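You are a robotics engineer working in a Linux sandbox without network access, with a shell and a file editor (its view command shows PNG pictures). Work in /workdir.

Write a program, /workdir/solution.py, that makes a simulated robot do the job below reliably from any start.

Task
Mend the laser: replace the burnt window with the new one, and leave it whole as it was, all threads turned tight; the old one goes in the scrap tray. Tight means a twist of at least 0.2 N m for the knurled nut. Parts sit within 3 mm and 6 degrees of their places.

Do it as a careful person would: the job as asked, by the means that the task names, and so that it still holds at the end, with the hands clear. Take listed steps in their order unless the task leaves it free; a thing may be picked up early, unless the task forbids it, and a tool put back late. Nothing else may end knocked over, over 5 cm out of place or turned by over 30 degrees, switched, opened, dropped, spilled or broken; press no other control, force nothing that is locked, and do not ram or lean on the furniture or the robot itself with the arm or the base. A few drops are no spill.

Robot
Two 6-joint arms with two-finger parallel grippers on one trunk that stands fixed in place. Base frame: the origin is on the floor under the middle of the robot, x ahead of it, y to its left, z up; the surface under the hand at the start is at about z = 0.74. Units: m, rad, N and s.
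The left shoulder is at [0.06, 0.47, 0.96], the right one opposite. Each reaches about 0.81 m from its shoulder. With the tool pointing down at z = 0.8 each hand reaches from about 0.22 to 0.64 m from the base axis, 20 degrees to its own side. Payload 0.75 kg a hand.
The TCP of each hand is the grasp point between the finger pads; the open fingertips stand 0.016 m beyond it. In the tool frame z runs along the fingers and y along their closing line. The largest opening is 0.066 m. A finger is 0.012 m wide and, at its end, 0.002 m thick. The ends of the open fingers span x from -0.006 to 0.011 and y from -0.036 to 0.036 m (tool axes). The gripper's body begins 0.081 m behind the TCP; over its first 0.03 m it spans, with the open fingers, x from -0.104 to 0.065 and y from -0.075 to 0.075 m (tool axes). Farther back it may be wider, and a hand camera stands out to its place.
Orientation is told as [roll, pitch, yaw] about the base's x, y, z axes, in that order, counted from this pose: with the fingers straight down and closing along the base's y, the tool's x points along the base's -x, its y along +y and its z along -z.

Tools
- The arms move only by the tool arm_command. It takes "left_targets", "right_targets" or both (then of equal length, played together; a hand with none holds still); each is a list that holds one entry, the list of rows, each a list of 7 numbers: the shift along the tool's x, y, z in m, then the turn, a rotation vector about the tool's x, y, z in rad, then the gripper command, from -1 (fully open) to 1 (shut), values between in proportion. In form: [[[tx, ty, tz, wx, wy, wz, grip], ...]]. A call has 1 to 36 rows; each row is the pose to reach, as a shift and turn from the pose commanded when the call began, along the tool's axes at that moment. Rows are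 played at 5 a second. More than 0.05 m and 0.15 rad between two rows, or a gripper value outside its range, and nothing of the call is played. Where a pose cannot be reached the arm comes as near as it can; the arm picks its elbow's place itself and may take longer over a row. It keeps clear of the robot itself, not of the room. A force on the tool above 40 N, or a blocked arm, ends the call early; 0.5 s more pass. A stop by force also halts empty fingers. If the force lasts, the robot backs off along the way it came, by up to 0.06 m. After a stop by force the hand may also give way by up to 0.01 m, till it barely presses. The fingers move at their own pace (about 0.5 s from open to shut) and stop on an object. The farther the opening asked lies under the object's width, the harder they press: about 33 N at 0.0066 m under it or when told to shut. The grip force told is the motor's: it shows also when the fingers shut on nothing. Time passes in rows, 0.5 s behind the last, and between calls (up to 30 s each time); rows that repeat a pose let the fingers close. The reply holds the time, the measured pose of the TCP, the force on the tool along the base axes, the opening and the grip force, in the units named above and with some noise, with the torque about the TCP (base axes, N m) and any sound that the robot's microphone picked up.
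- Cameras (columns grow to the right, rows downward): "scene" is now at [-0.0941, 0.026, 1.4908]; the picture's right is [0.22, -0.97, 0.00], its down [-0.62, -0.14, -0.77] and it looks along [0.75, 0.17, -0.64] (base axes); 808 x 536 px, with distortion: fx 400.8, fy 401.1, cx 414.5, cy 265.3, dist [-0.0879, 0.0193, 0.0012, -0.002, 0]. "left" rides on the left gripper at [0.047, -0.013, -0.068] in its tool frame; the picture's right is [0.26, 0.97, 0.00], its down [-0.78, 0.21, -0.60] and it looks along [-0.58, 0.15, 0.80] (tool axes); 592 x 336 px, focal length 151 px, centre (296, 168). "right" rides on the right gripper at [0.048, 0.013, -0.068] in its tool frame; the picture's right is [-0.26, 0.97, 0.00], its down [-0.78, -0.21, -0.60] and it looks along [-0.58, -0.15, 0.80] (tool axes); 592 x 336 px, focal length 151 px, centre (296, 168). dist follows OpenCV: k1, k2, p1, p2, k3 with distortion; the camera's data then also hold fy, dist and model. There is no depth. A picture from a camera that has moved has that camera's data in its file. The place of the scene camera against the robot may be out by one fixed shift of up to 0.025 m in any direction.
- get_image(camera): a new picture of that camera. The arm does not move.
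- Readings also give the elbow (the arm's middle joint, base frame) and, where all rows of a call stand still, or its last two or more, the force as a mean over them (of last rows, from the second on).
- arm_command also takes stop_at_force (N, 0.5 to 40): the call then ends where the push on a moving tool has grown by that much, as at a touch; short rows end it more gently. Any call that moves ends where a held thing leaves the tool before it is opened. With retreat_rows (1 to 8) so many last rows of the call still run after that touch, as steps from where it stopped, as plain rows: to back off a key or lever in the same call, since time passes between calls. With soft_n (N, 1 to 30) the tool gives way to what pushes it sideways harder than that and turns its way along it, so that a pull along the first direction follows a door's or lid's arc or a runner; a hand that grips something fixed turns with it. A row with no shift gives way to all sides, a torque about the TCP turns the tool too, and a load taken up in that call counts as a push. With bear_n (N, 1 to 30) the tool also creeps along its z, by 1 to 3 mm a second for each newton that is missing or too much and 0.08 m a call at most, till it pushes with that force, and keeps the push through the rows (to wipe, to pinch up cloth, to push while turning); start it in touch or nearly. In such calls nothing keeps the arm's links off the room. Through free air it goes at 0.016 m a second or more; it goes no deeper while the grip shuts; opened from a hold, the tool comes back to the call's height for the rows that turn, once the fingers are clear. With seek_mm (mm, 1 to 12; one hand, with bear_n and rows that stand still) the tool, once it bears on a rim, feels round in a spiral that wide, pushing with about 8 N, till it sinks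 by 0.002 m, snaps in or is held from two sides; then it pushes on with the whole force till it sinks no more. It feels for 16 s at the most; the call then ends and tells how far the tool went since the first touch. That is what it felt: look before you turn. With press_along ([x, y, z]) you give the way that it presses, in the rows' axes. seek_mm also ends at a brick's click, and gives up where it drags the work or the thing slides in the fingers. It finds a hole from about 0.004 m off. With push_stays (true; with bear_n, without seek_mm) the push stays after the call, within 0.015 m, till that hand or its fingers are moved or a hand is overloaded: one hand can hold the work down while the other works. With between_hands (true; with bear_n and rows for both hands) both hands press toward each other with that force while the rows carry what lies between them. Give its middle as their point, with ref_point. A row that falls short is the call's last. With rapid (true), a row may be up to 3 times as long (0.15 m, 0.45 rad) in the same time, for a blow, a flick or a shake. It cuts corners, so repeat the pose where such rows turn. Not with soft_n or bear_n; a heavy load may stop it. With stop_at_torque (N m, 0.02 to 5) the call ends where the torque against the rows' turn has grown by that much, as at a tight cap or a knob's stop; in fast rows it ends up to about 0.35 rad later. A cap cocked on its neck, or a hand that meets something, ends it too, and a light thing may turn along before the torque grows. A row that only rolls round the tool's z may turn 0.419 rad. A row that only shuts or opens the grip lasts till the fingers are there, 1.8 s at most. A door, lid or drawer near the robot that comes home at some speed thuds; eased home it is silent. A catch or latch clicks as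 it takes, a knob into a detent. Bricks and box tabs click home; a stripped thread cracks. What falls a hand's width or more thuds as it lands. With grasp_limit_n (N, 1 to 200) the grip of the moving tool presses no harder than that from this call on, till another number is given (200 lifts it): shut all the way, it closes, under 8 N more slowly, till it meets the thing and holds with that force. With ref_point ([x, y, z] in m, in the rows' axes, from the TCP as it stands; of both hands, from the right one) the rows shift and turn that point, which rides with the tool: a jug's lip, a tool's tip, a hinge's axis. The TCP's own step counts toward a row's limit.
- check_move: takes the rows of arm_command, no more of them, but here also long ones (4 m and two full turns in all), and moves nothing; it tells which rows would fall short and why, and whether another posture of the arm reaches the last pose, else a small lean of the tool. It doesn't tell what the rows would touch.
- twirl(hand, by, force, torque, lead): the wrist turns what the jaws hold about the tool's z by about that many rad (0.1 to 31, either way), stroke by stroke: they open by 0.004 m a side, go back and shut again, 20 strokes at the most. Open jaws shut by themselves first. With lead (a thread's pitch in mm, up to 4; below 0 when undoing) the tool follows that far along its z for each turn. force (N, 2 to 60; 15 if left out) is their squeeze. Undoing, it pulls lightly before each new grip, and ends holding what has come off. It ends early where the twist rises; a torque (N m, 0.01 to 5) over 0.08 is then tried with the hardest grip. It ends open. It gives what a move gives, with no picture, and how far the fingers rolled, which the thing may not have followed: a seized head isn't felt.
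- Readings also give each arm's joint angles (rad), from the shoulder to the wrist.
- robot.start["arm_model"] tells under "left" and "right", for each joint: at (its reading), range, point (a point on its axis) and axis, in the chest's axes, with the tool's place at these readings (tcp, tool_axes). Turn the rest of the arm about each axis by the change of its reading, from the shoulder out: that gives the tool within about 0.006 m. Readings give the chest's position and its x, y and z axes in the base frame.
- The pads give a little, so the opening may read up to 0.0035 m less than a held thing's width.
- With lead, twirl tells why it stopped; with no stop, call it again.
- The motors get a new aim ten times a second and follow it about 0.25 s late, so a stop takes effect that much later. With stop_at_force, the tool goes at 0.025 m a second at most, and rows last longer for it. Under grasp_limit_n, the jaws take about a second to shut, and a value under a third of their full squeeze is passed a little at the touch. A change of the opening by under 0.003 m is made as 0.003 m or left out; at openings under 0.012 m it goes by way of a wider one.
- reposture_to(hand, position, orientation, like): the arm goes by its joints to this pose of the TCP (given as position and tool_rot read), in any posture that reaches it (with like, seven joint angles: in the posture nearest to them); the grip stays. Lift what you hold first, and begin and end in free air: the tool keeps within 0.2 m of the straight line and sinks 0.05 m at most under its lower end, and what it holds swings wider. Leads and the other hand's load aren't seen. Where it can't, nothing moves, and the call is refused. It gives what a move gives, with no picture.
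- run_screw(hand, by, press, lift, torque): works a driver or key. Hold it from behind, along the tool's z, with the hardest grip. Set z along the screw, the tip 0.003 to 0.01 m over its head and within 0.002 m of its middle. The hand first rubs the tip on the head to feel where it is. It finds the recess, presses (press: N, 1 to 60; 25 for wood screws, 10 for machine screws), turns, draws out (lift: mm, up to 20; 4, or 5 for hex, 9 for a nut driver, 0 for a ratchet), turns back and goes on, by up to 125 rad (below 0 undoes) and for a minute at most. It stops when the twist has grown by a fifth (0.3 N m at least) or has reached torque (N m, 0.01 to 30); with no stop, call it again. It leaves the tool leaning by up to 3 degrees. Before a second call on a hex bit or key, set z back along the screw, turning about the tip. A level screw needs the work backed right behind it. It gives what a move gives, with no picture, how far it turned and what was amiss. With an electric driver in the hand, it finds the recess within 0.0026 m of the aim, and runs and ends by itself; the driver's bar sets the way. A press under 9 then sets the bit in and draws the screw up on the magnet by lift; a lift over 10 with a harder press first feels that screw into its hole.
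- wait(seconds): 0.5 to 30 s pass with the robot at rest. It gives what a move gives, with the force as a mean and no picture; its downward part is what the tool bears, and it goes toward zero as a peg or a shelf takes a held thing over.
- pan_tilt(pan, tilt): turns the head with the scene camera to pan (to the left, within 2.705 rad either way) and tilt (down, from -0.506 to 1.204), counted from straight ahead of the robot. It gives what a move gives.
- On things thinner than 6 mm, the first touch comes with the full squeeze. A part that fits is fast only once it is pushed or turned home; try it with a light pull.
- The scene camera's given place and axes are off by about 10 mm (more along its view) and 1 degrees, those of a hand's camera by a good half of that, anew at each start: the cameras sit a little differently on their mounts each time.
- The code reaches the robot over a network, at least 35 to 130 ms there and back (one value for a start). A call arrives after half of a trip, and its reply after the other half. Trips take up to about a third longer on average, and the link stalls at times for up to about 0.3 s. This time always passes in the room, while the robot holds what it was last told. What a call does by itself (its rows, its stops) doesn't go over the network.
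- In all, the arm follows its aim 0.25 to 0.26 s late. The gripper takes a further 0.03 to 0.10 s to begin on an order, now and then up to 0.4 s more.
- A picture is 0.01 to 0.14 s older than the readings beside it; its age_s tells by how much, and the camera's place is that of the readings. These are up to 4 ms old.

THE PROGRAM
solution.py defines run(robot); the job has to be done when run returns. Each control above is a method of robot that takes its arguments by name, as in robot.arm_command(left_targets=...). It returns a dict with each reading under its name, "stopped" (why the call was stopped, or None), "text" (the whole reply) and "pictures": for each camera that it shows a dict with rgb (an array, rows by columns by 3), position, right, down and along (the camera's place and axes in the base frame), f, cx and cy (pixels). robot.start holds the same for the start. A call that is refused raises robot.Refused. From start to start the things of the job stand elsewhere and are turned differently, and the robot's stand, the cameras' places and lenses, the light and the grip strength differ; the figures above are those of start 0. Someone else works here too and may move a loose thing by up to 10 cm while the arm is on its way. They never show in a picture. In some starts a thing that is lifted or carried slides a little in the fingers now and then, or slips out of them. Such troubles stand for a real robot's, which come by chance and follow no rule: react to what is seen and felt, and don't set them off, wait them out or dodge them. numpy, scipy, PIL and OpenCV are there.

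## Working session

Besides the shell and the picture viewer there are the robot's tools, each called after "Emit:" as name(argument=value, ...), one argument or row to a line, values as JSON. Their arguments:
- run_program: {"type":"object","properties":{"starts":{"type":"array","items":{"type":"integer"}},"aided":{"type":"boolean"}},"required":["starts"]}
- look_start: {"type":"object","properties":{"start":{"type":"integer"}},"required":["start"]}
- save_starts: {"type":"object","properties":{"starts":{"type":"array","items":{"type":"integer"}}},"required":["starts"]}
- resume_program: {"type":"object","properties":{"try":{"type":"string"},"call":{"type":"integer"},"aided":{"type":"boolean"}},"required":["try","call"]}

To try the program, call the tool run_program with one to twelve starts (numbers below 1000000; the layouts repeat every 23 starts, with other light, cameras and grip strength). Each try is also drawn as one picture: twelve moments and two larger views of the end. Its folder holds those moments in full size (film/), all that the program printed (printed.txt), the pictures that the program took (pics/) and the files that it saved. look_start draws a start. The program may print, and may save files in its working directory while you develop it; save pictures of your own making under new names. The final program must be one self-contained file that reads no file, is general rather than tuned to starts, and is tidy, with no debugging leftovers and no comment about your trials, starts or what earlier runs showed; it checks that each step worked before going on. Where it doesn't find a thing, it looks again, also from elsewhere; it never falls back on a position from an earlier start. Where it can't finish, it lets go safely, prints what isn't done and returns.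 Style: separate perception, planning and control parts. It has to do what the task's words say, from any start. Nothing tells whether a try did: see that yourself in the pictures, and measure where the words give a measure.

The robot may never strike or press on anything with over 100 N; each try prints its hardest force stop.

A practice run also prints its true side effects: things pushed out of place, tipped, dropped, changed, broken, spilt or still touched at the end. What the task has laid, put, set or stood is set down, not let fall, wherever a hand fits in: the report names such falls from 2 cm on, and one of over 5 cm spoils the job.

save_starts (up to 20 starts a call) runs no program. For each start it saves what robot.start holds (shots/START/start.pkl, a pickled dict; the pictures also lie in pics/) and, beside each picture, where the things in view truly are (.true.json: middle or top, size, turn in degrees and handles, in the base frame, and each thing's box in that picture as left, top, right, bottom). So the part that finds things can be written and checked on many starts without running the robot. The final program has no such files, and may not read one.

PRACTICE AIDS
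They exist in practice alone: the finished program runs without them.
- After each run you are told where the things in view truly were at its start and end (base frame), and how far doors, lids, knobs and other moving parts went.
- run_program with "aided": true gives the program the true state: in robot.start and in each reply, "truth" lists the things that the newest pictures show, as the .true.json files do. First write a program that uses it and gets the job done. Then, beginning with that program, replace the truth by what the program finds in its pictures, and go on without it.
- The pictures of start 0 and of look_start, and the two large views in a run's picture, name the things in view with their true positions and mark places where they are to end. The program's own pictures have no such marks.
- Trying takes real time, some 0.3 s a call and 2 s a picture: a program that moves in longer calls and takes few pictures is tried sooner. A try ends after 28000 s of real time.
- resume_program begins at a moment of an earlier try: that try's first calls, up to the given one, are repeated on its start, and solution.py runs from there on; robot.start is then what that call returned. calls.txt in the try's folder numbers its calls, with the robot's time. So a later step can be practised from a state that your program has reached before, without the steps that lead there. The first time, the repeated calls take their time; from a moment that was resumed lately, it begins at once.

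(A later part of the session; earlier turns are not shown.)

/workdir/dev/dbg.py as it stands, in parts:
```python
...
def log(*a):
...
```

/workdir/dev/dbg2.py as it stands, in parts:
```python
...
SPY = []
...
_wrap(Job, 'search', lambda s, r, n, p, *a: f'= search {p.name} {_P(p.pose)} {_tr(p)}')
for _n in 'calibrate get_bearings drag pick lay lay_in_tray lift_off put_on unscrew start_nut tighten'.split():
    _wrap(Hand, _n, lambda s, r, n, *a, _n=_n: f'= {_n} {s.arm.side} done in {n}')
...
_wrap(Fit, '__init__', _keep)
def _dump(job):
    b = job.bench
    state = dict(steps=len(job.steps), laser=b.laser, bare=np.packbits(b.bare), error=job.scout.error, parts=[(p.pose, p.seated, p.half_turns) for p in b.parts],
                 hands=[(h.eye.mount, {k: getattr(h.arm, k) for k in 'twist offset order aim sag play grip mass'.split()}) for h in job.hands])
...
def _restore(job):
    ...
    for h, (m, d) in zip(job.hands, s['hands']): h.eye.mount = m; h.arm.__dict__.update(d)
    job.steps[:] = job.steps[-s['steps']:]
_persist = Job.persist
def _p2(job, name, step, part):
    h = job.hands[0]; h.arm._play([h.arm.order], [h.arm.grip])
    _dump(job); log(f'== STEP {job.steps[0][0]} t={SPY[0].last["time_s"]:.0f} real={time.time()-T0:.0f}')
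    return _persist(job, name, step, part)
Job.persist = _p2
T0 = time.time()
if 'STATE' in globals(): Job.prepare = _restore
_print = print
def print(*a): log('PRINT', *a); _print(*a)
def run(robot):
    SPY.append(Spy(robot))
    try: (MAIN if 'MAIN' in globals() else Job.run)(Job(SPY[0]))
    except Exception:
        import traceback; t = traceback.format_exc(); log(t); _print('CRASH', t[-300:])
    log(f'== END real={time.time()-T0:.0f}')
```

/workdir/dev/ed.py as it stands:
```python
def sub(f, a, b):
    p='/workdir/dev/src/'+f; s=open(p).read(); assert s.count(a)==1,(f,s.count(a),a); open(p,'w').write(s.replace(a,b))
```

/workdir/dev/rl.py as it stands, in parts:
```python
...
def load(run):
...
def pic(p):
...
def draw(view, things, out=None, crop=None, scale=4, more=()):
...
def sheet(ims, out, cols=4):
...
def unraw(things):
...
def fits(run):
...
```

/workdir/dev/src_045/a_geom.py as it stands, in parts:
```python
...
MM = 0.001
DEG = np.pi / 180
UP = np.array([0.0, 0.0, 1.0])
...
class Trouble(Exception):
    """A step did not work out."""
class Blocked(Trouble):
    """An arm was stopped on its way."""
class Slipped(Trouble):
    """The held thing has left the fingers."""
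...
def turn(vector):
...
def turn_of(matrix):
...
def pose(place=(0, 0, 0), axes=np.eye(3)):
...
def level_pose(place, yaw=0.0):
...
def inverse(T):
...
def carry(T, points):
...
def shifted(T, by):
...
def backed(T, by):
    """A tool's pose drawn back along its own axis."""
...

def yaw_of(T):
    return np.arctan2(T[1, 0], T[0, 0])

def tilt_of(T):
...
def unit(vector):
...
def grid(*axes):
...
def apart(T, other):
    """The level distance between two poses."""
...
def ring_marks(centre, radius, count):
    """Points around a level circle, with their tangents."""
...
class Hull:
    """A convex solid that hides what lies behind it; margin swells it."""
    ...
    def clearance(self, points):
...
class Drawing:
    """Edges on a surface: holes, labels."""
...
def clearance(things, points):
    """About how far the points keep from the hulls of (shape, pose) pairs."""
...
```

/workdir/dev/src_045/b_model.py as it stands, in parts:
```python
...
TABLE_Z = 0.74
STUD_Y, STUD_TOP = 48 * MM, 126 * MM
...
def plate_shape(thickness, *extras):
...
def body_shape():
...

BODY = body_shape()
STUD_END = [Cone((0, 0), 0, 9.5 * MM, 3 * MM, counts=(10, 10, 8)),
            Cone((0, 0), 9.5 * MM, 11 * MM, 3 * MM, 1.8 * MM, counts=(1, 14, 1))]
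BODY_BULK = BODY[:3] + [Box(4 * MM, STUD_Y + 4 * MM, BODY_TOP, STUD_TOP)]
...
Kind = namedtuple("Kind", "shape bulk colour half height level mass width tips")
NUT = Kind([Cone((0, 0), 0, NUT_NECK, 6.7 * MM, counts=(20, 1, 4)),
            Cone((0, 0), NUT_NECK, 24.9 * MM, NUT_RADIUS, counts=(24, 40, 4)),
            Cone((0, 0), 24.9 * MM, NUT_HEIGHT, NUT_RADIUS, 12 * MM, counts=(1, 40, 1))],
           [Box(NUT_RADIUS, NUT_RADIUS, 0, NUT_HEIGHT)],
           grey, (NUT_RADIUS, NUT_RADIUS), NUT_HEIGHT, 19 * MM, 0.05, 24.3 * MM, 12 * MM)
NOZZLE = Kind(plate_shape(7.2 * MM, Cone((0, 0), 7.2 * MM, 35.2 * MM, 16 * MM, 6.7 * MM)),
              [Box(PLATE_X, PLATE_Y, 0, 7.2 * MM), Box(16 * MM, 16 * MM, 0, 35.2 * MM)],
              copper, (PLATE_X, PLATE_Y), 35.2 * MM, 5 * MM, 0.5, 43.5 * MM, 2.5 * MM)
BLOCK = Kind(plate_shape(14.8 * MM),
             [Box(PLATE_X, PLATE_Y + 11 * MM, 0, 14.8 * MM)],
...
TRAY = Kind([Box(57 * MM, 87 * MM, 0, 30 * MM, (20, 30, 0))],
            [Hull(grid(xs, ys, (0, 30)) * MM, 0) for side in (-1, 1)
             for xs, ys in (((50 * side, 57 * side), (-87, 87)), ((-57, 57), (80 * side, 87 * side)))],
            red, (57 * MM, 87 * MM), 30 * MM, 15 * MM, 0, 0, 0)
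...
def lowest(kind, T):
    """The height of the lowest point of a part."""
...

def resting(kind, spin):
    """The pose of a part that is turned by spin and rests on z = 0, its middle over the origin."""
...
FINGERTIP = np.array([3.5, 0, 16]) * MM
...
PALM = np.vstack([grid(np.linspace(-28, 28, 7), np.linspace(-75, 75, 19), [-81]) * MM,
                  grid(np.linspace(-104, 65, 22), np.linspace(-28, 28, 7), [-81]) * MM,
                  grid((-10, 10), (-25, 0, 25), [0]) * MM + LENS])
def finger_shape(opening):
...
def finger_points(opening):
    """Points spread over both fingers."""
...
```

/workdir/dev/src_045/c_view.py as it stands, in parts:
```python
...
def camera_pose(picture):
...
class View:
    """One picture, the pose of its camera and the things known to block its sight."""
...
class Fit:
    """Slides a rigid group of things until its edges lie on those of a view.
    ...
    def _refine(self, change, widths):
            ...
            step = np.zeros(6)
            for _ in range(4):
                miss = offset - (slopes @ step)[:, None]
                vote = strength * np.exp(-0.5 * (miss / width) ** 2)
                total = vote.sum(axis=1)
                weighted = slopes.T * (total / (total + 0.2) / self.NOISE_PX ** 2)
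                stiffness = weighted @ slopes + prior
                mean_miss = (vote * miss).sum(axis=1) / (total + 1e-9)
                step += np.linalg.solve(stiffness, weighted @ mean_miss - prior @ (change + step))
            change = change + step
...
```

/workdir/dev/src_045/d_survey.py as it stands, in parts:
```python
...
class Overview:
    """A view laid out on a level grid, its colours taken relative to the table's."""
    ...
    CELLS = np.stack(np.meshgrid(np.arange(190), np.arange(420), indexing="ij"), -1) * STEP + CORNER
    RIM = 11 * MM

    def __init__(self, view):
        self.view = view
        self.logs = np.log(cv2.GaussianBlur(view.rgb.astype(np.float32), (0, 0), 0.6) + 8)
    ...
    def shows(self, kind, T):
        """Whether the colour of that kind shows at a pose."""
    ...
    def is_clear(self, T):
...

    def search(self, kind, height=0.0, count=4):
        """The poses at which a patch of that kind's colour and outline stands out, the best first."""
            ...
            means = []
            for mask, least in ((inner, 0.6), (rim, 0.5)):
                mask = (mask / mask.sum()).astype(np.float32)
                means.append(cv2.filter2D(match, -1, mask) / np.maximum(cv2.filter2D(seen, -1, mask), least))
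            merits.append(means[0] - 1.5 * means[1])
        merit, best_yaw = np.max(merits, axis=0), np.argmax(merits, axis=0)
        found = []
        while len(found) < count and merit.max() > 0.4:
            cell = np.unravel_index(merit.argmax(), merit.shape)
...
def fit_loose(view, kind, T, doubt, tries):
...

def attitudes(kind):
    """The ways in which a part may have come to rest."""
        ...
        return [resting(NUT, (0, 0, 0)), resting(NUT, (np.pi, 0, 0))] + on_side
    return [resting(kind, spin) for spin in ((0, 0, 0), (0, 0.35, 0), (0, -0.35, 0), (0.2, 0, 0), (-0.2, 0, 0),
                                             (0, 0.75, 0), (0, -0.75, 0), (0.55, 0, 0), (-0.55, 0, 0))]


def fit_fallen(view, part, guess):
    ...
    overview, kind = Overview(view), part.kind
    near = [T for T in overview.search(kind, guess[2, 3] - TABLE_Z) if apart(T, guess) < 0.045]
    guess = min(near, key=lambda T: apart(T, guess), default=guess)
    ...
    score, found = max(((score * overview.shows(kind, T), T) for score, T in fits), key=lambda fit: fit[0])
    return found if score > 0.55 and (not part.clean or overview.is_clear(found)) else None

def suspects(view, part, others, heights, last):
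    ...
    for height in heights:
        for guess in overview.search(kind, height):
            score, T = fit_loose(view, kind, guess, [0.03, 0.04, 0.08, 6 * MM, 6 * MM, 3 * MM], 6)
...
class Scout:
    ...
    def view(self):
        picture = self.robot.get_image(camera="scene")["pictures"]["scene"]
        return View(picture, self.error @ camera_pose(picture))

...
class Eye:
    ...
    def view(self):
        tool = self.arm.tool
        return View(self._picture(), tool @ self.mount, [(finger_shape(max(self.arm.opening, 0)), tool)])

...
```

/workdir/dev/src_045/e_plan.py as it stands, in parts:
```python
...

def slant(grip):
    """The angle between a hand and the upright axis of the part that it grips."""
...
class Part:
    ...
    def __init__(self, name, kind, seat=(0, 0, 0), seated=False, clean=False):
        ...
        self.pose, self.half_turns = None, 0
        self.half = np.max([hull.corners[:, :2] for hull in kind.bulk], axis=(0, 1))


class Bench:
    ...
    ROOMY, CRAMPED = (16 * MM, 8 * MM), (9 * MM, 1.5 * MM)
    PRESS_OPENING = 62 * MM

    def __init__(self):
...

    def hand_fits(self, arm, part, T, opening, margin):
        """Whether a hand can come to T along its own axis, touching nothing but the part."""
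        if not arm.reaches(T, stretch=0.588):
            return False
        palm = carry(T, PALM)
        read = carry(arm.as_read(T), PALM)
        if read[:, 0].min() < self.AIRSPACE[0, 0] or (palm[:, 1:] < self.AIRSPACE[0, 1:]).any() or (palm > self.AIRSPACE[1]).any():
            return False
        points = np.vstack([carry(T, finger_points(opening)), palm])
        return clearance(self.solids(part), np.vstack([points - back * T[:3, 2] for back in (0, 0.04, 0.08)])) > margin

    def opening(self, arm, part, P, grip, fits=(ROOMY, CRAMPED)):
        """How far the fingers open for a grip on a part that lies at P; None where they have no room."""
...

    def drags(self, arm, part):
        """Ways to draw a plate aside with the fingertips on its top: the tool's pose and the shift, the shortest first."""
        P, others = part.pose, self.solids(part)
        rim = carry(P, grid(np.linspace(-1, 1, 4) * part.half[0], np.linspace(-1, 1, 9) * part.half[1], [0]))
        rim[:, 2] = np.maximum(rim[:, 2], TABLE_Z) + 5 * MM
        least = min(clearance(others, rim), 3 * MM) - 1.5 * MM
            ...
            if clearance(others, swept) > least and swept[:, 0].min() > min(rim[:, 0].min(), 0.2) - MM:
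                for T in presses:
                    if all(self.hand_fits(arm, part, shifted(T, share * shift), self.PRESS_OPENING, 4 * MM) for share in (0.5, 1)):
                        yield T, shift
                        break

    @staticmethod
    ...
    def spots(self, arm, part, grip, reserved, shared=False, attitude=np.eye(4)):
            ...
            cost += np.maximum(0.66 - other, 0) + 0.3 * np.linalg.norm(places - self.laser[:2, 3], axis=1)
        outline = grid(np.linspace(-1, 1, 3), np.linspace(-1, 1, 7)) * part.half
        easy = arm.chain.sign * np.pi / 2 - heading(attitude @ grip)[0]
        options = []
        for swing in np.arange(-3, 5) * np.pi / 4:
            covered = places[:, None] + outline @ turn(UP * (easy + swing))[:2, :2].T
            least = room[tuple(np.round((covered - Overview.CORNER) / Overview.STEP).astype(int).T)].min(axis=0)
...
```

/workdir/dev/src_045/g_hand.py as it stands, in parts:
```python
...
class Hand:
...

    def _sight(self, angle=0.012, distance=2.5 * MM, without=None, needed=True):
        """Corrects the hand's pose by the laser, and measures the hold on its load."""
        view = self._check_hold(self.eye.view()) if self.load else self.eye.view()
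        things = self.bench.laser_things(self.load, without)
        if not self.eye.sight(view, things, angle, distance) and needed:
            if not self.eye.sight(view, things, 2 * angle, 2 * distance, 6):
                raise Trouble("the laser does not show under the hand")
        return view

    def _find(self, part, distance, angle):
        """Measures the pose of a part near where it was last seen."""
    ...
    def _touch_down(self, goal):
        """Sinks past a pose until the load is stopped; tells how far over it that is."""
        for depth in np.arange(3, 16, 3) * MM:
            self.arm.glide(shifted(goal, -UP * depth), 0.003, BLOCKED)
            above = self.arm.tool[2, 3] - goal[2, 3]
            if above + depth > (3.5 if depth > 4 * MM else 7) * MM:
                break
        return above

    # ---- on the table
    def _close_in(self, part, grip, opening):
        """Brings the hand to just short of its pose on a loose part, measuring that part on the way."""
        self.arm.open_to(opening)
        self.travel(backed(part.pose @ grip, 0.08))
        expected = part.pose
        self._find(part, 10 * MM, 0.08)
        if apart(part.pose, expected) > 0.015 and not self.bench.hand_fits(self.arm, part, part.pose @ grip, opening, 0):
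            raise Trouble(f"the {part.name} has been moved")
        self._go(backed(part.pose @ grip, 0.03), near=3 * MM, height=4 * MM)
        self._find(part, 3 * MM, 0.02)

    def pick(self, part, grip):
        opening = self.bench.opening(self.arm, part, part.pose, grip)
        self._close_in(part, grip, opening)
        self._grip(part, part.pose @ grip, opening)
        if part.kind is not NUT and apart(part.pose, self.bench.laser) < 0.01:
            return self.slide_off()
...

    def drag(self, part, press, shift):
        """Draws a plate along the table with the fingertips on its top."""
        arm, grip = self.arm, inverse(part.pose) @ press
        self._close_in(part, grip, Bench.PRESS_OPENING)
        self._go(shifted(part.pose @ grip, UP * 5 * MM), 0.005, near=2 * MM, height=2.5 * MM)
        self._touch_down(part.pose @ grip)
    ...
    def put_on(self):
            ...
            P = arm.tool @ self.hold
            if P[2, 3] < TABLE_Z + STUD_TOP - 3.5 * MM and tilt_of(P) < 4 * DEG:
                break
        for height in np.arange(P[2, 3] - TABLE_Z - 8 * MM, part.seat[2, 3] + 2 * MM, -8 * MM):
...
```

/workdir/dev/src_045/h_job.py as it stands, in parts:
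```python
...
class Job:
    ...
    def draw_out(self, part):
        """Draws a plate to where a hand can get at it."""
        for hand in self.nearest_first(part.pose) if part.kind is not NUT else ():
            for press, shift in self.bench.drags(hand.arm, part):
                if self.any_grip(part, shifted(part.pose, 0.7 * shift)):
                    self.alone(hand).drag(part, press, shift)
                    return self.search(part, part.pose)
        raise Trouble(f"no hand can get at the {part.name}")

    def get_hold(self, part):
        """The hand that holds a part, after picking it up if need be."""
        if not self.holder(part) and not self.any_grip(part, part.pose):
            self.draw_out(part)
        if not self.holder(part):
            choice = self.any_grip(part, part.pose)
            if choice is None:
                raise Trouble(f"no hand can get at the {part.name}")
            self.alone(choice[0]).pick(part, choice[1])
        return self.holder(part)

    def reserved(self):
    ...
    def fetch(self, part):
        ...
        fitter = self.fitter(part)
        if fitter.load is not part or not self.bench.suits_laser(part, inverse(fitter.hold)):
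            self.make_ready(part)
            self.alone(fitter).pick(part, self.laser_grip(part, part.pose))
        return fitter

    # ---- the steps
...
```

```bash
cd /workdir; cat > /tmp/e.py <<'E'
exec(open('/workdir/dev/ed.py').read())
sub('a_geom.py','''def yaw_of(T):
    return np.arctan2(T[1, 0], T[0, 0])''','''def yaw_of(T):
    return np.arctan2(T[1, 0] - T[0, 1], T[0, 0] + T[1, 1])''')
sub('b_model.py','''BODY = body_shape()
''','''PLATFORM = ([Hull(grid((-0.3, 0.168), (-0.6, 0.6), (0.5, 0.86)), 0)], np.eye(4))
BODY = body_shape()
''')
sub('b_model.py','BLOCK = Kind(plate_shape(14.8 * MM),','BLOCK = Kind(plate_shape(14.8 * MM, Drawing(ring_marks((0, 0, 14.8 * MM), 13 * MM, 16))),')
sub('d_survey.py','''    RIM = 11 * MM
''','''    RIM = 11 * MM
    # Farther out stands the leaflet, with its pictures of the parts.
    FARTHEST = 0.62
''')
sub('d_survey.py','def search(self, kind, height=0.0, count=4):','def search(self, kind, height=0.0, count=4, least=0.4):')
sub('d_survey.py','''            for mask, least in ((inner, 0.6), (rim, 0.5)):
                mask = (mask / mask.sum()).astype(np.float32)
                means.append(cv2.filter2D(match, -1, mask) / np.maximum(cv2.filter2D(seen, -1, mask), least))''',
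'''            for mask, share in ((inner, 0.6), (rim, 0.5)):
                mask = (mask / mask.sum()).astype(np.float32)
                means.append(cv2.filter2D(match, -1, mask) / np.maximum(cv2.filter2D(seen, -1, mask), share))''')
sub('d_survey.py','''        merit, best_yaw = np.max(merits, axis=0), np.argmax(merits, axis=0)
        found = []
        while len(found) < count and merit.max() > 0.4:''','''        merit, best_yaw = np.max(merits, axis=0) * (self.CELLS[..., 0] < self.FARTHEST), np.argmax(merits, axis=0)
        found = []
        while len(found) < count and merit.max() > least:''')
sub('d_survey.py','''    return [resting(kind, spin) for spin in ((0, 0, 0), (0, 0.35, 0), (0, -0.35, 0), (0.2, 0, 0), (-0.2, 0, 0),
                                             (0, 0.75, 0), (0, -0.75, 0), (0.55, 0, 0), (-0.55, 0, 0))]
''','''    rolls = (0.35, 0.75, 1.2, np.pi / 2) + (2.08,) * (kind is NOZZLE)
    spins = [(0, roll, 0) for roll in rolls] + [(pitch, 0, 0) for pitch in (0.2, 0.55)]
    return [resting(kind, (0, 0, 0))] + [resting(kind, way * np.array(spin)) for spin in spins for way in (1, -1)]


def faintest(kind):
    """The least merit of a patch that may be a fallen part; a plate on its edge shows little."""
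    return 0.4 if kind in (NUT, TRAY) else 0.22
''')
sub('d_survey.py','overview.search(kind, guess[2, 3] - TABLE_Z) if','overview.search(kind, guess[2, 3] - TABLE_Z, least=faintest(kind)) if')
sub('d_survey.py','''    return found if score > 0.55 and (not part.clean or overview.is_clear(found)) else None''',
'''    return found if score > 0.55 and (not part.clean or on_edge(found) or overview.is_clear(found)) else None''')
sub('d_survey.py','for guess in overview.search(kind, height):','for guess in overview.search(kind, height, least=faintest(kind)):')
sub('d_survey.py','return View(picture, self.error @ camera_pose(picture))','return View(picture, self.error @ camera_pose(picture), [PLATFORM])')
sub('d_survey.py','[(finger_shape(max(self.arm.opening, 0)), tool)])','[(finger_shape(max(self.arm.opening, 0)), tool), PLATFORM])')
sub('b_model.py','''def resting(kind, spin):''','''def on_edge(T):
    return abs(T[2, 0]) > 0.8


def resting(kind, spin):''')
sub('e_plan.py','''    def hand_fits(self, arm, part, T, opening, margin):
        """Whether a hand can come to T along its own axis, touching nothing but the part."""
        if not arm.reaches(T, stretch=0.588):
            return False
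        palm = carry(T, PALM)
        read = carry(arm.as_read(T), PALM)
        if read[:, 0].min() < self.AIRSPACE[0, 0] or (palm[:, 1:] < self.AIRSPACE[0, 1:]).any() or (palm > self.AIRSPACE[1]).any():
            return False
        points = np.vstack([carry(T, finger_points(opening)), palm])
        return clearance(self.solids(part), np.vstack([points - back * T[:3, 2] for back in (0, 0.04, 0.08)])) > margin
''','''    def hand_fits(self, arm, part, T, opening, margin):
        """Whether a hand can come to T along its own axis, touching nothing but the part."""
        palm, (low, high) = carry(T, PALM), self.AIRSPACE
        if carry(arm.as_read(T), PALM)[:, 0].min() < low[0] or (palm[:, 1:] < low[1:]).any() or (palm > high - margin).any():
            return False
        return arm.reaches(T, stretch=0.588) and clearance(self.solids(part), approach(T, opening)) > margin

    def neighbours(self, part, points):
        """The other loose things that come close to some points."""
        loose = (other for other in self._others(part) if not other.seated)
        return [other for other in loose if clearance([(other.kind.bulk, other.pose)], points) < self.CLOSE]
''')
sub('e_plan.py','''    PRESS_OPENING = 62 * MM
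''','''    CLOSE, PRESS_OPENING = 18 * MM, 62 * MM
''')
sub('e_plan.py','''def slant(grip):''','''def approach(T, opening):
    """Points that a hand passes on the last of its way to T."""
    points = carry(T, np.vstack([finger_points(opening), PALM]))
    return np.vstack([points - back * T[:3, 2] for back in (0, 0.04, 0.08)])


def slant(grip):''')
sub('e_plan.py','''    def drags(self, arm, part):
        """Ways to draw a plate aside with the fingertips on its top: the tool's pose and the shift, the shortest first."""
        P, others = part.pose, self.solids(part)
        rim = carry(P, grid(np.linspace(-1, 1, 4) * part.half[0], np.linspace(-1, 1, 9) * part.half[1], [0]))
''','''    def _sweeps(self, arm, part, T, shift):
        return all(self.hand_fits(arm, part, shifted(T, share * shift), self.PRESS_OPENING, 4 * MM) for share in (0, 0.5, 1))

    def topples(self, arm, part):
        """Ways to push a plate that stands on its edge over onto its base: the tool's pose and its shift."""
        P, corners = part.pose, carry(part.pose, part.kind.shape[0].corners)
        crest, baseward = corners[np.argsort(corners[:, 2])[4:]].mean(axis=0), -unit(P[:3, 2] * (1, 1, 0))
        flat = carry(level_pose((*crest[:2], TABLE_Z + 5 * MM), yaw_of(P)), part.underside)
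        ways = [baseward] if part.kind is NOZZLE else [baseward, -baseward]
        for way in sorted(ways, key=lambda way: -clearance(self.solids(part), flat + 0.03 * way)):
            behind = level_pose(crest - 0.028 * way - 0.016 * UP, yaw_of(P))
            for cant, lean, yaw in grid((0, 0.2, -0.2), (0, 0.25, -0.25), (0, np.pi)):
                T = behind @ hand_pose((0, 0, 0), yaw, (cant, lean, 0)) @ pose(-FINGERTIP)
                if self._sweeps(arm, part, T, 0.055 * way):
                    yield T, 0.055 * way

    def drags(self, arm, part):
        """Ways to draw a plate aside with the fingertips on its top: the tool's pose and its shift, the shortest first."""
        P, others, rim = part.pose, self.solids(part), carry(part.pose, part.underside)
''')
sub('e_plan.py','''                for T in presses:
                    if all(self.hand_fits(arm, part, shifted(T, share * shift), self.PRESS_OPENING, 4 * MM) for share in (0.5, 1)):
                        yield T, shift
                        break
''','''                yield from itertools.islice(((T, shift) for T in presses if self._sweeps(arm, part, T, shift)), 1)
''')
sub('e_plan.py','''        self.half = np.max([hull.corners[:, :2] for hull in kind.bulk], axis=(0, 1))
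''','''        self.half = np.max([hull.corners[:, :2] for hull in kind.bulk], axis=(0, 1))
        self.underside = grid(np.linspace(-1, 1, 4) * self.half[0], np.linspace(-1, 1, 9) * self.half[1], [0])
''')
sub('e_plan.py','''        outline = grid(np.linspace(-1, 1, 3), np.linspace(-1, 1, 7)) * part.half
''','')
sub('e_plan.py','covered = places[:, None] + outline @ turn(UP * (easy + swing))[:2, :2].T','covered = places[:, None] + (part.underside @ turn(UP * (easy + swing)).T)[:, :2]')

sub('g_hand.py','''    def _sight(self, angle=0.012, distance=2.5 * MM, without=None, needed=True):
        """Corrects the hand's pose by the laser, and measures the hold on its load."""
        view = self._check_hold(self.eye.view()) if self.load else self.eye.view()
        things = self.bench.laser_things(self.load, without)''','''    def _view(self):
        return self._check_hold(self.eye.view()) if self.load else self.eye.view()

    def _sight(self, angle=0.012, distance=2.5 * MM, without=None, needed=True):
        """Corrects the hand's pose by the laser, and measures the hold on its load."""
        view, things = self._view(), self.bench.laser_things(self.load, without)''')
sub('g_hand.py','''        view = self._check_hold(self.eye.view()) if self.load else self.eye.view()
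        view.screens += self.bench.laser_things(part)
        tipping = 0.01 if part.kind in (NUT, TRAY) else 0.04
        score, seen = fit_loose(view, part.kind, part.pose, [tipping, tipping, angle, distance, distance, 3 * MM], 8)
        if score < (0.4 if part.kind is NUT else 0.52) or not (part.kind is TRAY or Overview(view).shows(part.kind, seen)):
            raise Trouble(f"the {part.name} is not where it was")
        part.pose = seen
''','''        view = self._view()
        view.screens += self.bench.laser_things(part)
        if not follow(view, part, distance, angle):
            raise Trouble(f"the {part.name} is not where it was")
        return view
''')
sub('d_survey.py','''def attitudes(kind):''','''def follow(view, part, distance, angle):
    """Brings the pose of a loose part up to date; tells whether it showed near the old one."""
    kind, tipping = part.kind, 0.01 if part.kind in (NUT, TRAY) else 0.04
    score, seen = fit_loose(view, kind, part.pose, [tipping, tipping, angle, distance, distance, 3 * MM], 8)
    if score < (0.4 if kind is NUT else 0.52) or not (kind is TRAY or Overview(view).shows(kind, seen)):
        return False
    part.pose = seen
    return True


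def attitudes(kind):''')
sub('g_hand.py','''        for depth in np.arange(3, 16, 3) * MM:
            self.arm.glide(shifted(goal, -UP * depth), 0.003, BLOCKED)
            above = self.arm.tool[2, 3] - goal[2, 3]
            if above + depth > (3.5 if depth > 4 * MM else 7) * MM:
                break
        return above
''','''        arm, hanging = self.arm, self.arm.force[2]
        with suppress(Blocked):
            for depth in np.arange(3, 16, 3) * MM:
                arm.glide(shifted(goal, -UP * depth), 0.003, BLOCKED)
                short = arm.tool[2, 3] - goal[2, 3] + depth
                if short > (3.5 if depth > 4 * MM else 7) * MM or short > 2.5 * MM and arm.force[2] > hanging + 17:
                    break
        return arm.tool[2, 3] - goal[2, 3]
''')
sub('g_hand.py','''        """Brings the hand to just short of its pose on a loose part, measuring that part on the way."""
        self.arm.open_to(opening)
        self.travel(backed(part.pose @ grip, 0.08))
        expected = part.pose
        self._find(part, 10 * MM, 0.08)
        if apart(part.pose, expected) > 0.015 and not self.bench.hand_fits(self.arm, part, part.pose @ grip, opening, 0):
            raise Trouble(f"the {part.name} has been moved")
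        self._go(backed(part.pose @ grip, 0.03), near=3 * MM, height=4 * MM)
        self._find(part, 3 * MM, 0.02)

    def pick(self, part, grip):
        opening = self.bench.opening(self.arm, part, part.pose, grip)
        self._close_in(part, grip, opening)
        self._grip(part, part.pose @ grip, opening)
''','''        """Brings the hand to just short of its pose on a loose part; tells whether it has room to go on.

        On the way it measures that part and whatever lies close to the fingers.
        """
        arm, bench, expected = self.arm, self.bench, part.pose
        arm.open_to(opening)
        self.travel(backed(part.pose @ grip, 0.08))
        if clearance([(BODY_BULK, bench.laser)], approach(part.pose @ grip, opening)) < bench.CLOSE:
            self._sight(0.004, 6 * MM, needed=False)
        view = self._find(part, 10 * MM, 0.08)
        view.screens += [(part.kind.shape, part.pose)]
        for other in bench.neighbours(part, approach(part.pose @ grip, opening)):
            follow(view, other, 8 * MM, 0.04)
        T, moved = part.pose @ grip, apart(part.pose, expected) > 0.015
        if clearance(bench.solids(part), approach(T, opening)) < 0 or moved and not bench.hand_fits(arm, part, T, opening, 0):
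            return False
        self._go(backed(T, 0.03), near=3 * MM, height=4 * MM)
        self._find(part, 3 * MM, 0.02)
        return True

    def pick(self, part, grip):
        """Picks up a loose part, unless a close look shows that the grip will not do."""
        opening = self.bench.opening(self.arm, part, part.pose, grip)
        if not self._close_in(part, grip, opening):
            return
        self._grip(part, part.pose @ grip, opening)
''')
sub('g_hand.py','''    def drag(self, part, press, shift):
        """Draws a plate along the table with the fingertips on its top."""
        arm, grip = self.arm, inverse(part.pose) @ press
        self._close_in(part, grip, Bench.PRESS_OPENING)
''','''    def topple(self, part, behind, shift):
        """Pushes over a plate that stands on its edge."""
        arm, grip = self.arm, inverse(part.pose) @ behind
        if self._close_in(part, grip, Bench.PRESS_OPENING):
            behind = part.pose @ grip
            self._go(behind, 0.006, near=3 * MM, height=2.5 * MM)
            part.pose = level_pose((*(part.pose[:3, 3] + shift / 2)[:2], TABLE_Z), yaw_of(part.pose))
            arm.glide(shifted(behind, shift), 0.005, BLOCKED)
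            arm.glide(backed(shifted(behind, shift), 0.04), 0.008)

    def drag(self, part, press, shift):
        """Draws a plate along the table with the fingertips on its top."""
        arm, grip = self.arm, inverse(part.pose) @ press
        if not self._close_in(part, grip, Bench.PRESS_OPENING):
            return
''')
sub('g_hand.py','''            if P[2, 3] < TABLE_Z + STUD_TOP - 3.5 * MM and tilt_of(P) < 4 * DEG:
                break''','''            if carry(P, [(0, -STUD_Y, 0), (0, STUD_Y, 0)])[:, 2].max() < TABLE_Z + STUD_TOP - 3 * MM:
                break''')
sub('h_job.py','''        """Draws a plate to where a hand can get at it."""
        for hand in self.nearest_first(part.pose) if part.kind is not NUT else ():
            for press, shift in self.bench.drags(hand.arm, part):
                if self.any_grip(part, shifted(part.pose, 0.7 * shift)):
                    self.alone(hand).drag(part, press, shift)
                    return self.search(part, part.pose)
        raise Trouble(f"no hand can get at the {part.name}")

    def get_hold(self, part):
        """The hand that holds a part, after picking it up if need be."""
        if not self.holder(part) and not self.any_grip(part, part.pose):
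            self.draw_out(part)
        if not self.holder(part):
            choice = self.any_grip(part, part.pose)
            if choice is None:
                raise Trouble(f"no hand can get at the {part.name}")
            self.alone(choice[0]).pick(part, choice[1])
        return self.holder(part)
''','''        """Pushes a plate over, or draws it aside, so that a hand can get at it."""
        for hand in self.nearest_first(part.pose) if part.kind is not NUT else ():
            for behind, shift in self.bench.topples(hand.arm, part) if on_edge(part.pose) else ():
                return self.alone(hand).topple(part, behind, shift)
            for press, shift in () if on_edge(part.pose) else self.bench.drags(hand.arm, part):
                if self.any_grip(part, shifted(part.pose, 0.7 * shift)):
                    return self.alone(hand).drag(part, press, shift)
        raise Trouble(f"no hand can get at the {part.name}")

    def get_hold(self, part):
        """The hand that holds a part, after picking it up if need be."""
        for _ in range(5):
            if self.holder(part):
                return self.holder(part)
            choice = self.any_grip(part, part.pose)
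            if choice:
                self.alone(choice[0]).pick(part, choice[1])
            else:
                self.draw_out(part)
                self.search(part, part.pose)
        raise Trouble(f"no hand gets a hold of the {part.name}")
''')
sub('h_job.py','''        if fitter.load is not part or not self.bench.suits_laser(part, inverse(fitter.hold)):
            self.make_ready(part)
            self.alone(fitter).pick(part, self.laser_grip(part, part.pose))
        return fitter
''','''        for _ in range(4):
            if fitter.load is not part or not self.bench.suits_laser(part, inverse(fitter.hold)):
                self.make_ready(part)
                self.alone(fitter).pick(part, self.laser_grip(part, part.pose))
            if fitter.load is part:
                return fitter
        raise Trouble(f"the fingers have no room at the {part.name}")
''')
E
python3 /tmp/e.py && sed -i 's/self._check_hold(self.eye.view())$/self._view()/' dev/src/g_hand.py && grep -n "_view()\|_check_hold" dev/src/g_hand.py
```

```text
92:    def _check_hold(self, view):
108:        return self._check_hold(self.eye.view()) if self.load else self.eye.view()
112:        view, things = self._view(), self.bench.laser_things(self.load, without)
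120:        view = self._view()
219:        self._view()
248:        self._view()
282:        self._view()
298:                self._view()
309:        self._view()
346:            self._view()
354:        self._view()
411:                self._view()
```

```bash
cd /workdir; cat > /tmp/e.py <<'E'
exec(open('/workdir/dev/ed.py').read())
import re
p='/workdir/dev/src/g_hand.py'; s=open(p).read()
s=re.sub(r'^( +)self\._view\(\)$', r'\1self._check_hold()', s, flags=re.M); open(p,'w').write(s)
sub('g_hand.py','''    def _check_hold(self, view):
        """Measures how the load sits in the fingers."""
        kind, tool = self.load.kind, self.arm.tool
''','''    def _check_hold(self):
        """Measures how the load sits in the fingers; returns the view that shows it."""
        kind, tool, view = self.load.kind, self.arm.tool, self.eye.view()
''')
sub('g_hand.py','return self._check_hold(self.eye.view()) if self.load','return self._check_hold() if self.load')
p='/workdir/dev/dbg2.py'; s=open(p).read()
s=s.replace("'calibrate get_bearings drag pick","'calibrate get_bearings topple drag pick")
s=s.replace("""def _dump(job):
    b = job.bench
    state = dict(steps=len(job.steps),""","""def _dump(job, failed=False):
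    b = job.bench
    state = dict(failed=failed, loads=[(h.load and b.parts.index(h.load), h.hold) for h in job.hands], steps=len(job.steps),""")
s=s.replace("""    job.steps[:] = job.steps[-s['steps']:]
""","""    job.steps[:] = job.steps[-s['steps']:]
    for h, (i, hold) in zip(job.hands, s.get('loads', ())): h.load, h.hold = i and b.parts[i], hold
    if s.get('failed'):
        name, step, part = job.steps[0]; first = [1]
        def again(part):
            if first: first.pop(); raise Trouble('resumed')
            return step(part)
        job.steps[0] = (name, again, part)
_recover = Job.recover
def _r2(job, part):
    h = job.hands[0]
    with suppress(Trouble): h.arm._play([h.arm.order], [h.arm.grip])
    _dump(job, True); log(f'-- RECOVER state{len(job.steps):02d}_{SPY[0].n}')
    return _recover(job, part)
Job.recover = _r2
JOB = []
""")
s=s.replace("try: (MAIN if 'MAIN' in globals() else Job.run)(Job(SPY[0]))","JOB.append(Job(SPY[0]))\n    try: (MAIN if 'MAIN' in globals() else Job.run)(JOB[0])")
open(p,'w').write(s)
E
python3 /tmp/e.py
cat > dev/dbg3.py <<'E'
# practice only: lets go of the load now and then, to exercise the recovery
DROP = dict(rng=np.random.default_rng(), left=3, rate=0.005, kinds=None)
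_plain_play = Arm._play
def _dropping(self, orders, grips, **o):
    hand = next(h for h in JOB[0].hands if h.arm is self); rng = DROP['rng']
    if hand.load and DROP['left'] and min(grips) > 0.9 and len(orders) > 5 and not o and (not DROP['kinds'] or hand.load.name.split()[-1] in DROP['kinds']) \
            and rng.random() < DROP['rate'] * len(orders) and (orders[0] - orders[-1])[:ROLL].any():
        k = int(rng.integers(0, len(orders) - 3))
        P = self.as_true(self.chain.tool(orders[k] - self.sag)[0]) @ hand.hold
        if P[2, 3] > TABLE_Z + 0.03:
            DROP['left'] -= 1
            log(f'-- DROP {hand.load.name} at {P[:3,3]*1000}')
            with suppress(Trouble): _plain_play(self, orders[:k + 3], [1.0] * k + [grip_for(hand.load.kind.width + 0.004)] * 3)
            self.order = self.order; self.aim = self.angles
            with suppress(Trouble): _plain_play(self, [self.order] * 2, [1.0] * 2)
            if self.opening < 0.005: raise Slipped('dropped for practice')
            raise Blocked('dropped for practice, caught')
    return _plain_play(self, orders, grips, **o)
Arm._play = _dropping
E
dev/mk.sh && timeout 560 python3 dev/t_plan.py 1 0,3,5,8,14,19,20 | cut -c1-260
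```

```text
0 e[-2.  5.] e[ 6. -1.] | r [ 556. -144.]-45 lean[0. 0.] al4 > l[380. 130.]90 r[ 340. -150.]-90 l[320. 320.]0 l[300. 150.]0 | l [300. -30.]-180 lean[-25.  -0.] al-7 6s
3 e[-2.  4.] e[1. 0.] | r [ 497. -104.]-81 lean[-10.  -0.] al29 > l[380. 130.]90 r[ 340. -150.]-90 l[330. 320.]0 l[300. 150.]0 | l [300. -30.]-0 lean[-25.   0.] al7 6s
5 e[-2.  3.] e[ 5. -2.] | r [ 425. -213.]54 lean[-25.  -0.] al-7 > l[300. 150.]90 l[300. 220.]90 l[370. 320.]0 l[380. 130.]0 | l [300. -30.]-0 lean[-25.   0.] al7 5s
8 e[-2.  4.] e[ 2. -1.] | r [519. -36.]71 lean[-25.  10.] al7 > l[380. 240.]90 l[510. 250.]90 l[310. 320.]0 l[310. 140.]0 | l [300. -30.]-180 lean[-25.  -0.] al-7 6s
14 e[-5.  3.] e[ 7. -1.] | r [556. -62.]-7 lean[-39.  -0.] al-9 > l[300. 150.]90 l[300. 220.]90 l[370. 320.]0 l[380. 130.]0 | l [300. -30.]-0 lean[-25.   0.] al7 5s
19 e[-1.  4.] e[-0. -0.] > l[380. 130.]90 r[ 340. -140.]-90 l[330. 330.]0 l[300. 160.]0 | l [292. -16.]31 lean[-25.  -0.] al-7 5s
20 e[-2.  2.] e[ 1. -1.] > l[510. 250.]90 l[270. 160.]90 l[330. 330.]0 l[340. 160.]0 | l [313. -14.]-48 lean[-25.  -0.] al-7 6s
```

```bash
cd /workdir; cat > /tmp/q.py <<'E'
exec(open('/workdir/dev/rl.py').read())
import time
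D=lambda T: None if T is None else f'{(T[:3,3]*1000).round()} {(turn_of(T[:3,:3])/DEG).round()} tilt{tilt_of(T)/DEG:.0f}'
for run,n0,name,last in (('045_start123',464,'nozzle',(0.4,0.138,0.9)),('045_start118',405,'block',(0.237,-0.054,0.74))):
    b=Bench(); s=state(run,n0); b.laser=s['laser']
    for p,v in zip(b.parts,s['parts']): p.pose,p.seated,p.half_turns=v
    part=getattr(b,name); part.seated=False
    F=[f for f in fits(run) if f['n']>n0 and f['name']==name.upper()]
    done=set()
    for f in F:
        if f['n'] in done or len(done)>3: continue
        done.add(f['n']); t=time.time()
        v=View(pic(f['p']),f['camera'],[PLATFORM]+(unraw(f['screens'])[:1] if f['p']['cam']!='scene' else []))
        S=suspects(v,part,b.things(part,b.tray),(0,),pose(last))
        print(run,f['n'],f['p']['cam'],[(D(g),p) for g,p in S])
        if f['p']['cam']!='scene':
            for g,p in S[:2]: print('    ',D(fit_fallen(v,part,g)),round(time.time()-t,1))
E
python3 /tmp/q.py
```

```text
045_start123 468 left [('[309. 141. 740.] [  0.   0. -60.] tilt0', np.False_), ('[372. 189. 740.] [  0.   0. -45.] tilt0', np.False_), ('[255.  93. 740.] [  0.   0. -40.] tilt0', np.False_)]
     [320. 131. 759.] [-43. -81. -43.] tilt89 3.5
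     None 5.8
045_start123 472 scene [('[360. 153. 740.] [  0.   0. -80.] tilt0', np.False_), ('[291. 129. 740.] [  0.   0. -55.] tilt0', np.False_)]
045_start123 476 left [('[348. 153. 740.] [  0.   0. -75.] tilt0', np.False_), ('[279. 126. 740.] [  0.   0. -55.] tilt0', np.False_)]
     [350. 150. 772.] [-41. -78. -46.] tilt85 3.9
     [309. 130. 759.] [ 47.  80. -41.] tilt90 7.0
045_start123 482 left [('[357. 162. 740.] [  0.   0. -75.] tilt0', np.False_), ('[291. 135. 740.] [  0.   0. -55.] tilt0', np.False_)]
     None 4.5
     [299. 123. 768.] [ 45.  84. -42.] tilt93 7.0
045_start118 410 scene [('[239. -52. 740.] [ 0.  0. 27.] tilt0', True), ('[ 267. -117.  740.] [ 0.  0. 20.] tilt0', np.False_), ('[ 408. -174.  740.] [ 0.  0. 80.] tilt0', np.False_), ('[ 438. -282.  740.] [ 0.  0. 85.] tilt0', np.False_)]
045_start118 414 right [('[ 618. -600.  740.] [  0.   0. -90.] tilt0', np.False_)]
     [ 616. -587.  737.] [ 22.  21. -88.] tilt28 2.7
045_start118 422 scene [('[239. -52. 740.] [ 0.  0. 27.] tilt0', True), ('[222.  18. 740.] [ 0.  0. 15.] tilt0', np.False_), ('[ 408. -174.  740.] [ 0.  0. 80.] tilt0', np.False_), ('[ 438. -282.  740.] [ 0.  0. 85.] tilt0', np.False_)]
045_start118 426 right [('[ 546. -600.  740.] [  0.   0. -90.] tilt0', np.False_), ('[ 618. -600.  740.] [  0.   0. -90.] tilt0', np.False_)]
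     [ 551. -590.  737.] [ 19.  19. -88.] tilt25 2.5
     [ 614. -586.  738.] [ 23.  22. -87.] tilt29 4.4
```

```bash
cd /workdir; cat > /tmp/q.py <<'E'
exec(open('/workdir/dev/rl.py').read())
D=lambda T: None if T is None else f'{(T[:3,3]*1000).round()} {(turn_of(T[:3,:3])/DEG).round()}'
run,n0,name,last='045_start123',464,'nozzle',(0.4,0.138,0.9)
b=Bench(); s=state(run,n0); b.laser=s['laser']
for p,v in zip(b.parts,s['parts']): p.pose,p.seated,p.half_turns=v
part=b.nozzle; part.seated=False
F={f['n']:f for f in fits(run) if f['n']>n0 and f['name']=='NOZZLE'}
print([(n,f['p']['cam']) for n,f in F.items()])
ims=[]
for n in list(F)[:8]:
    f=F[n]
    if f['p']['cam']=='scene': continue
    v=View(pic(f['p']),f['camera'],[PLATFORM]+unraw(f['screens'])[:1]+b.things(part))
    guess=level_pose((0.311,0.141,0.74),-55*DEG)
    ov=Overview(v)
    R=[]
    for A in attitudes(NOZZLE):
        T=guess@A
        fit=Fit(v,[(NOZZLE.shape,T)],level_pose(carry(T,UP*NOZZLE.level),yaw_of(T)),[0.09,0.15,0.08,7*MM,7*MM,7*MM],6)
        T=fit.motion@T; R.append((fit.score,fit.count,ov.shows(NOZZLE,T),T))
    R.sort(key=lambda r:-r[0])
    for r in R[:3]:
        print(n,round(r[0],2),r[1],r[2],D(r[3]),round((lowest(NOZZLE,r[3])-0.74)*1000))
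    for r in R[:2]:
        im=draw(v,[(NOZZLE.shape,r[3])],crop='auto'); ImageDraw.Draw(im).text((3,3),f'{n} {r[0]:.2f}',fill=(255,255,0)); ims.append(im)
sheet(ims,'/tmp/a.png',4)
E
python3 /tmp/q.py
```

```text
[(468, 'left'), (472, 'scene'), (476, 'left'), (482, 'left'), (488, 'left'), (494, 'left'), (498, 'left'), (505, 'scene'), (509, 'left'), (515, 'left'), (521, 'left'), (529, 'right'), (543, 'scene'), (547, 'left'), (553, 'left'), (559, 'left'), (565, 'left'), (575, 'scene'), (579, 'right'), (591, 'scene'), (595, 'right')]
468 0.88 96 True [320. 131. 759.] [-43. -81. -42.] -4
468 0.87 96 True [320. 131. 759.] [-43. -82. -42.] -4
468 0.87 96 True [320. 131. 759.] [-42. -80. -42.] -4
476 0.81 137 True [318. 127. 765.] [-44. -82. -43.] 3
476 0.81 137 True [318. 127. 766.] [-44. -82. -43.] 3
476 0.78 173 True [317. 129. 765.] [-43. -76. -44.] 1
482 0.76 103 True [322. 131. 762.] [-42. -81. -46.] -2
482 0.75 103 True [322. 131. 762.] [-42. -81. -45.] -1
482 0.7 139 True [316. 135. 768.] [ 45.  84. -42.] 5
488 0.84 111 True [322. 129. 763.] [-45. -83. -42.] 0
488 0.83 111 True [322. 129. 763.] [-45. -83. -42.] 0
488 0.72 141 True [322. 132. 761.] [ 46.  97. -43.] -7
494 0.86 134 True [324. 129. 761.] [-43. -83. -42.] -2
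494 0.85 134 True [324. 129. 760.] [-44. -84. -42.] -2
494 0.68 193 True [318. 136. 758.] [-34. -63. -47.] -3
498 0.89 112 True [323. 128. 764.] [-45. -83. -43.] 1
498 0.89 112 True [323. 128. 764.] [-45. -83. -43.] 1
498 0.77 164 True [315. 134. 756.] [-36. -66. -48.] -6
```

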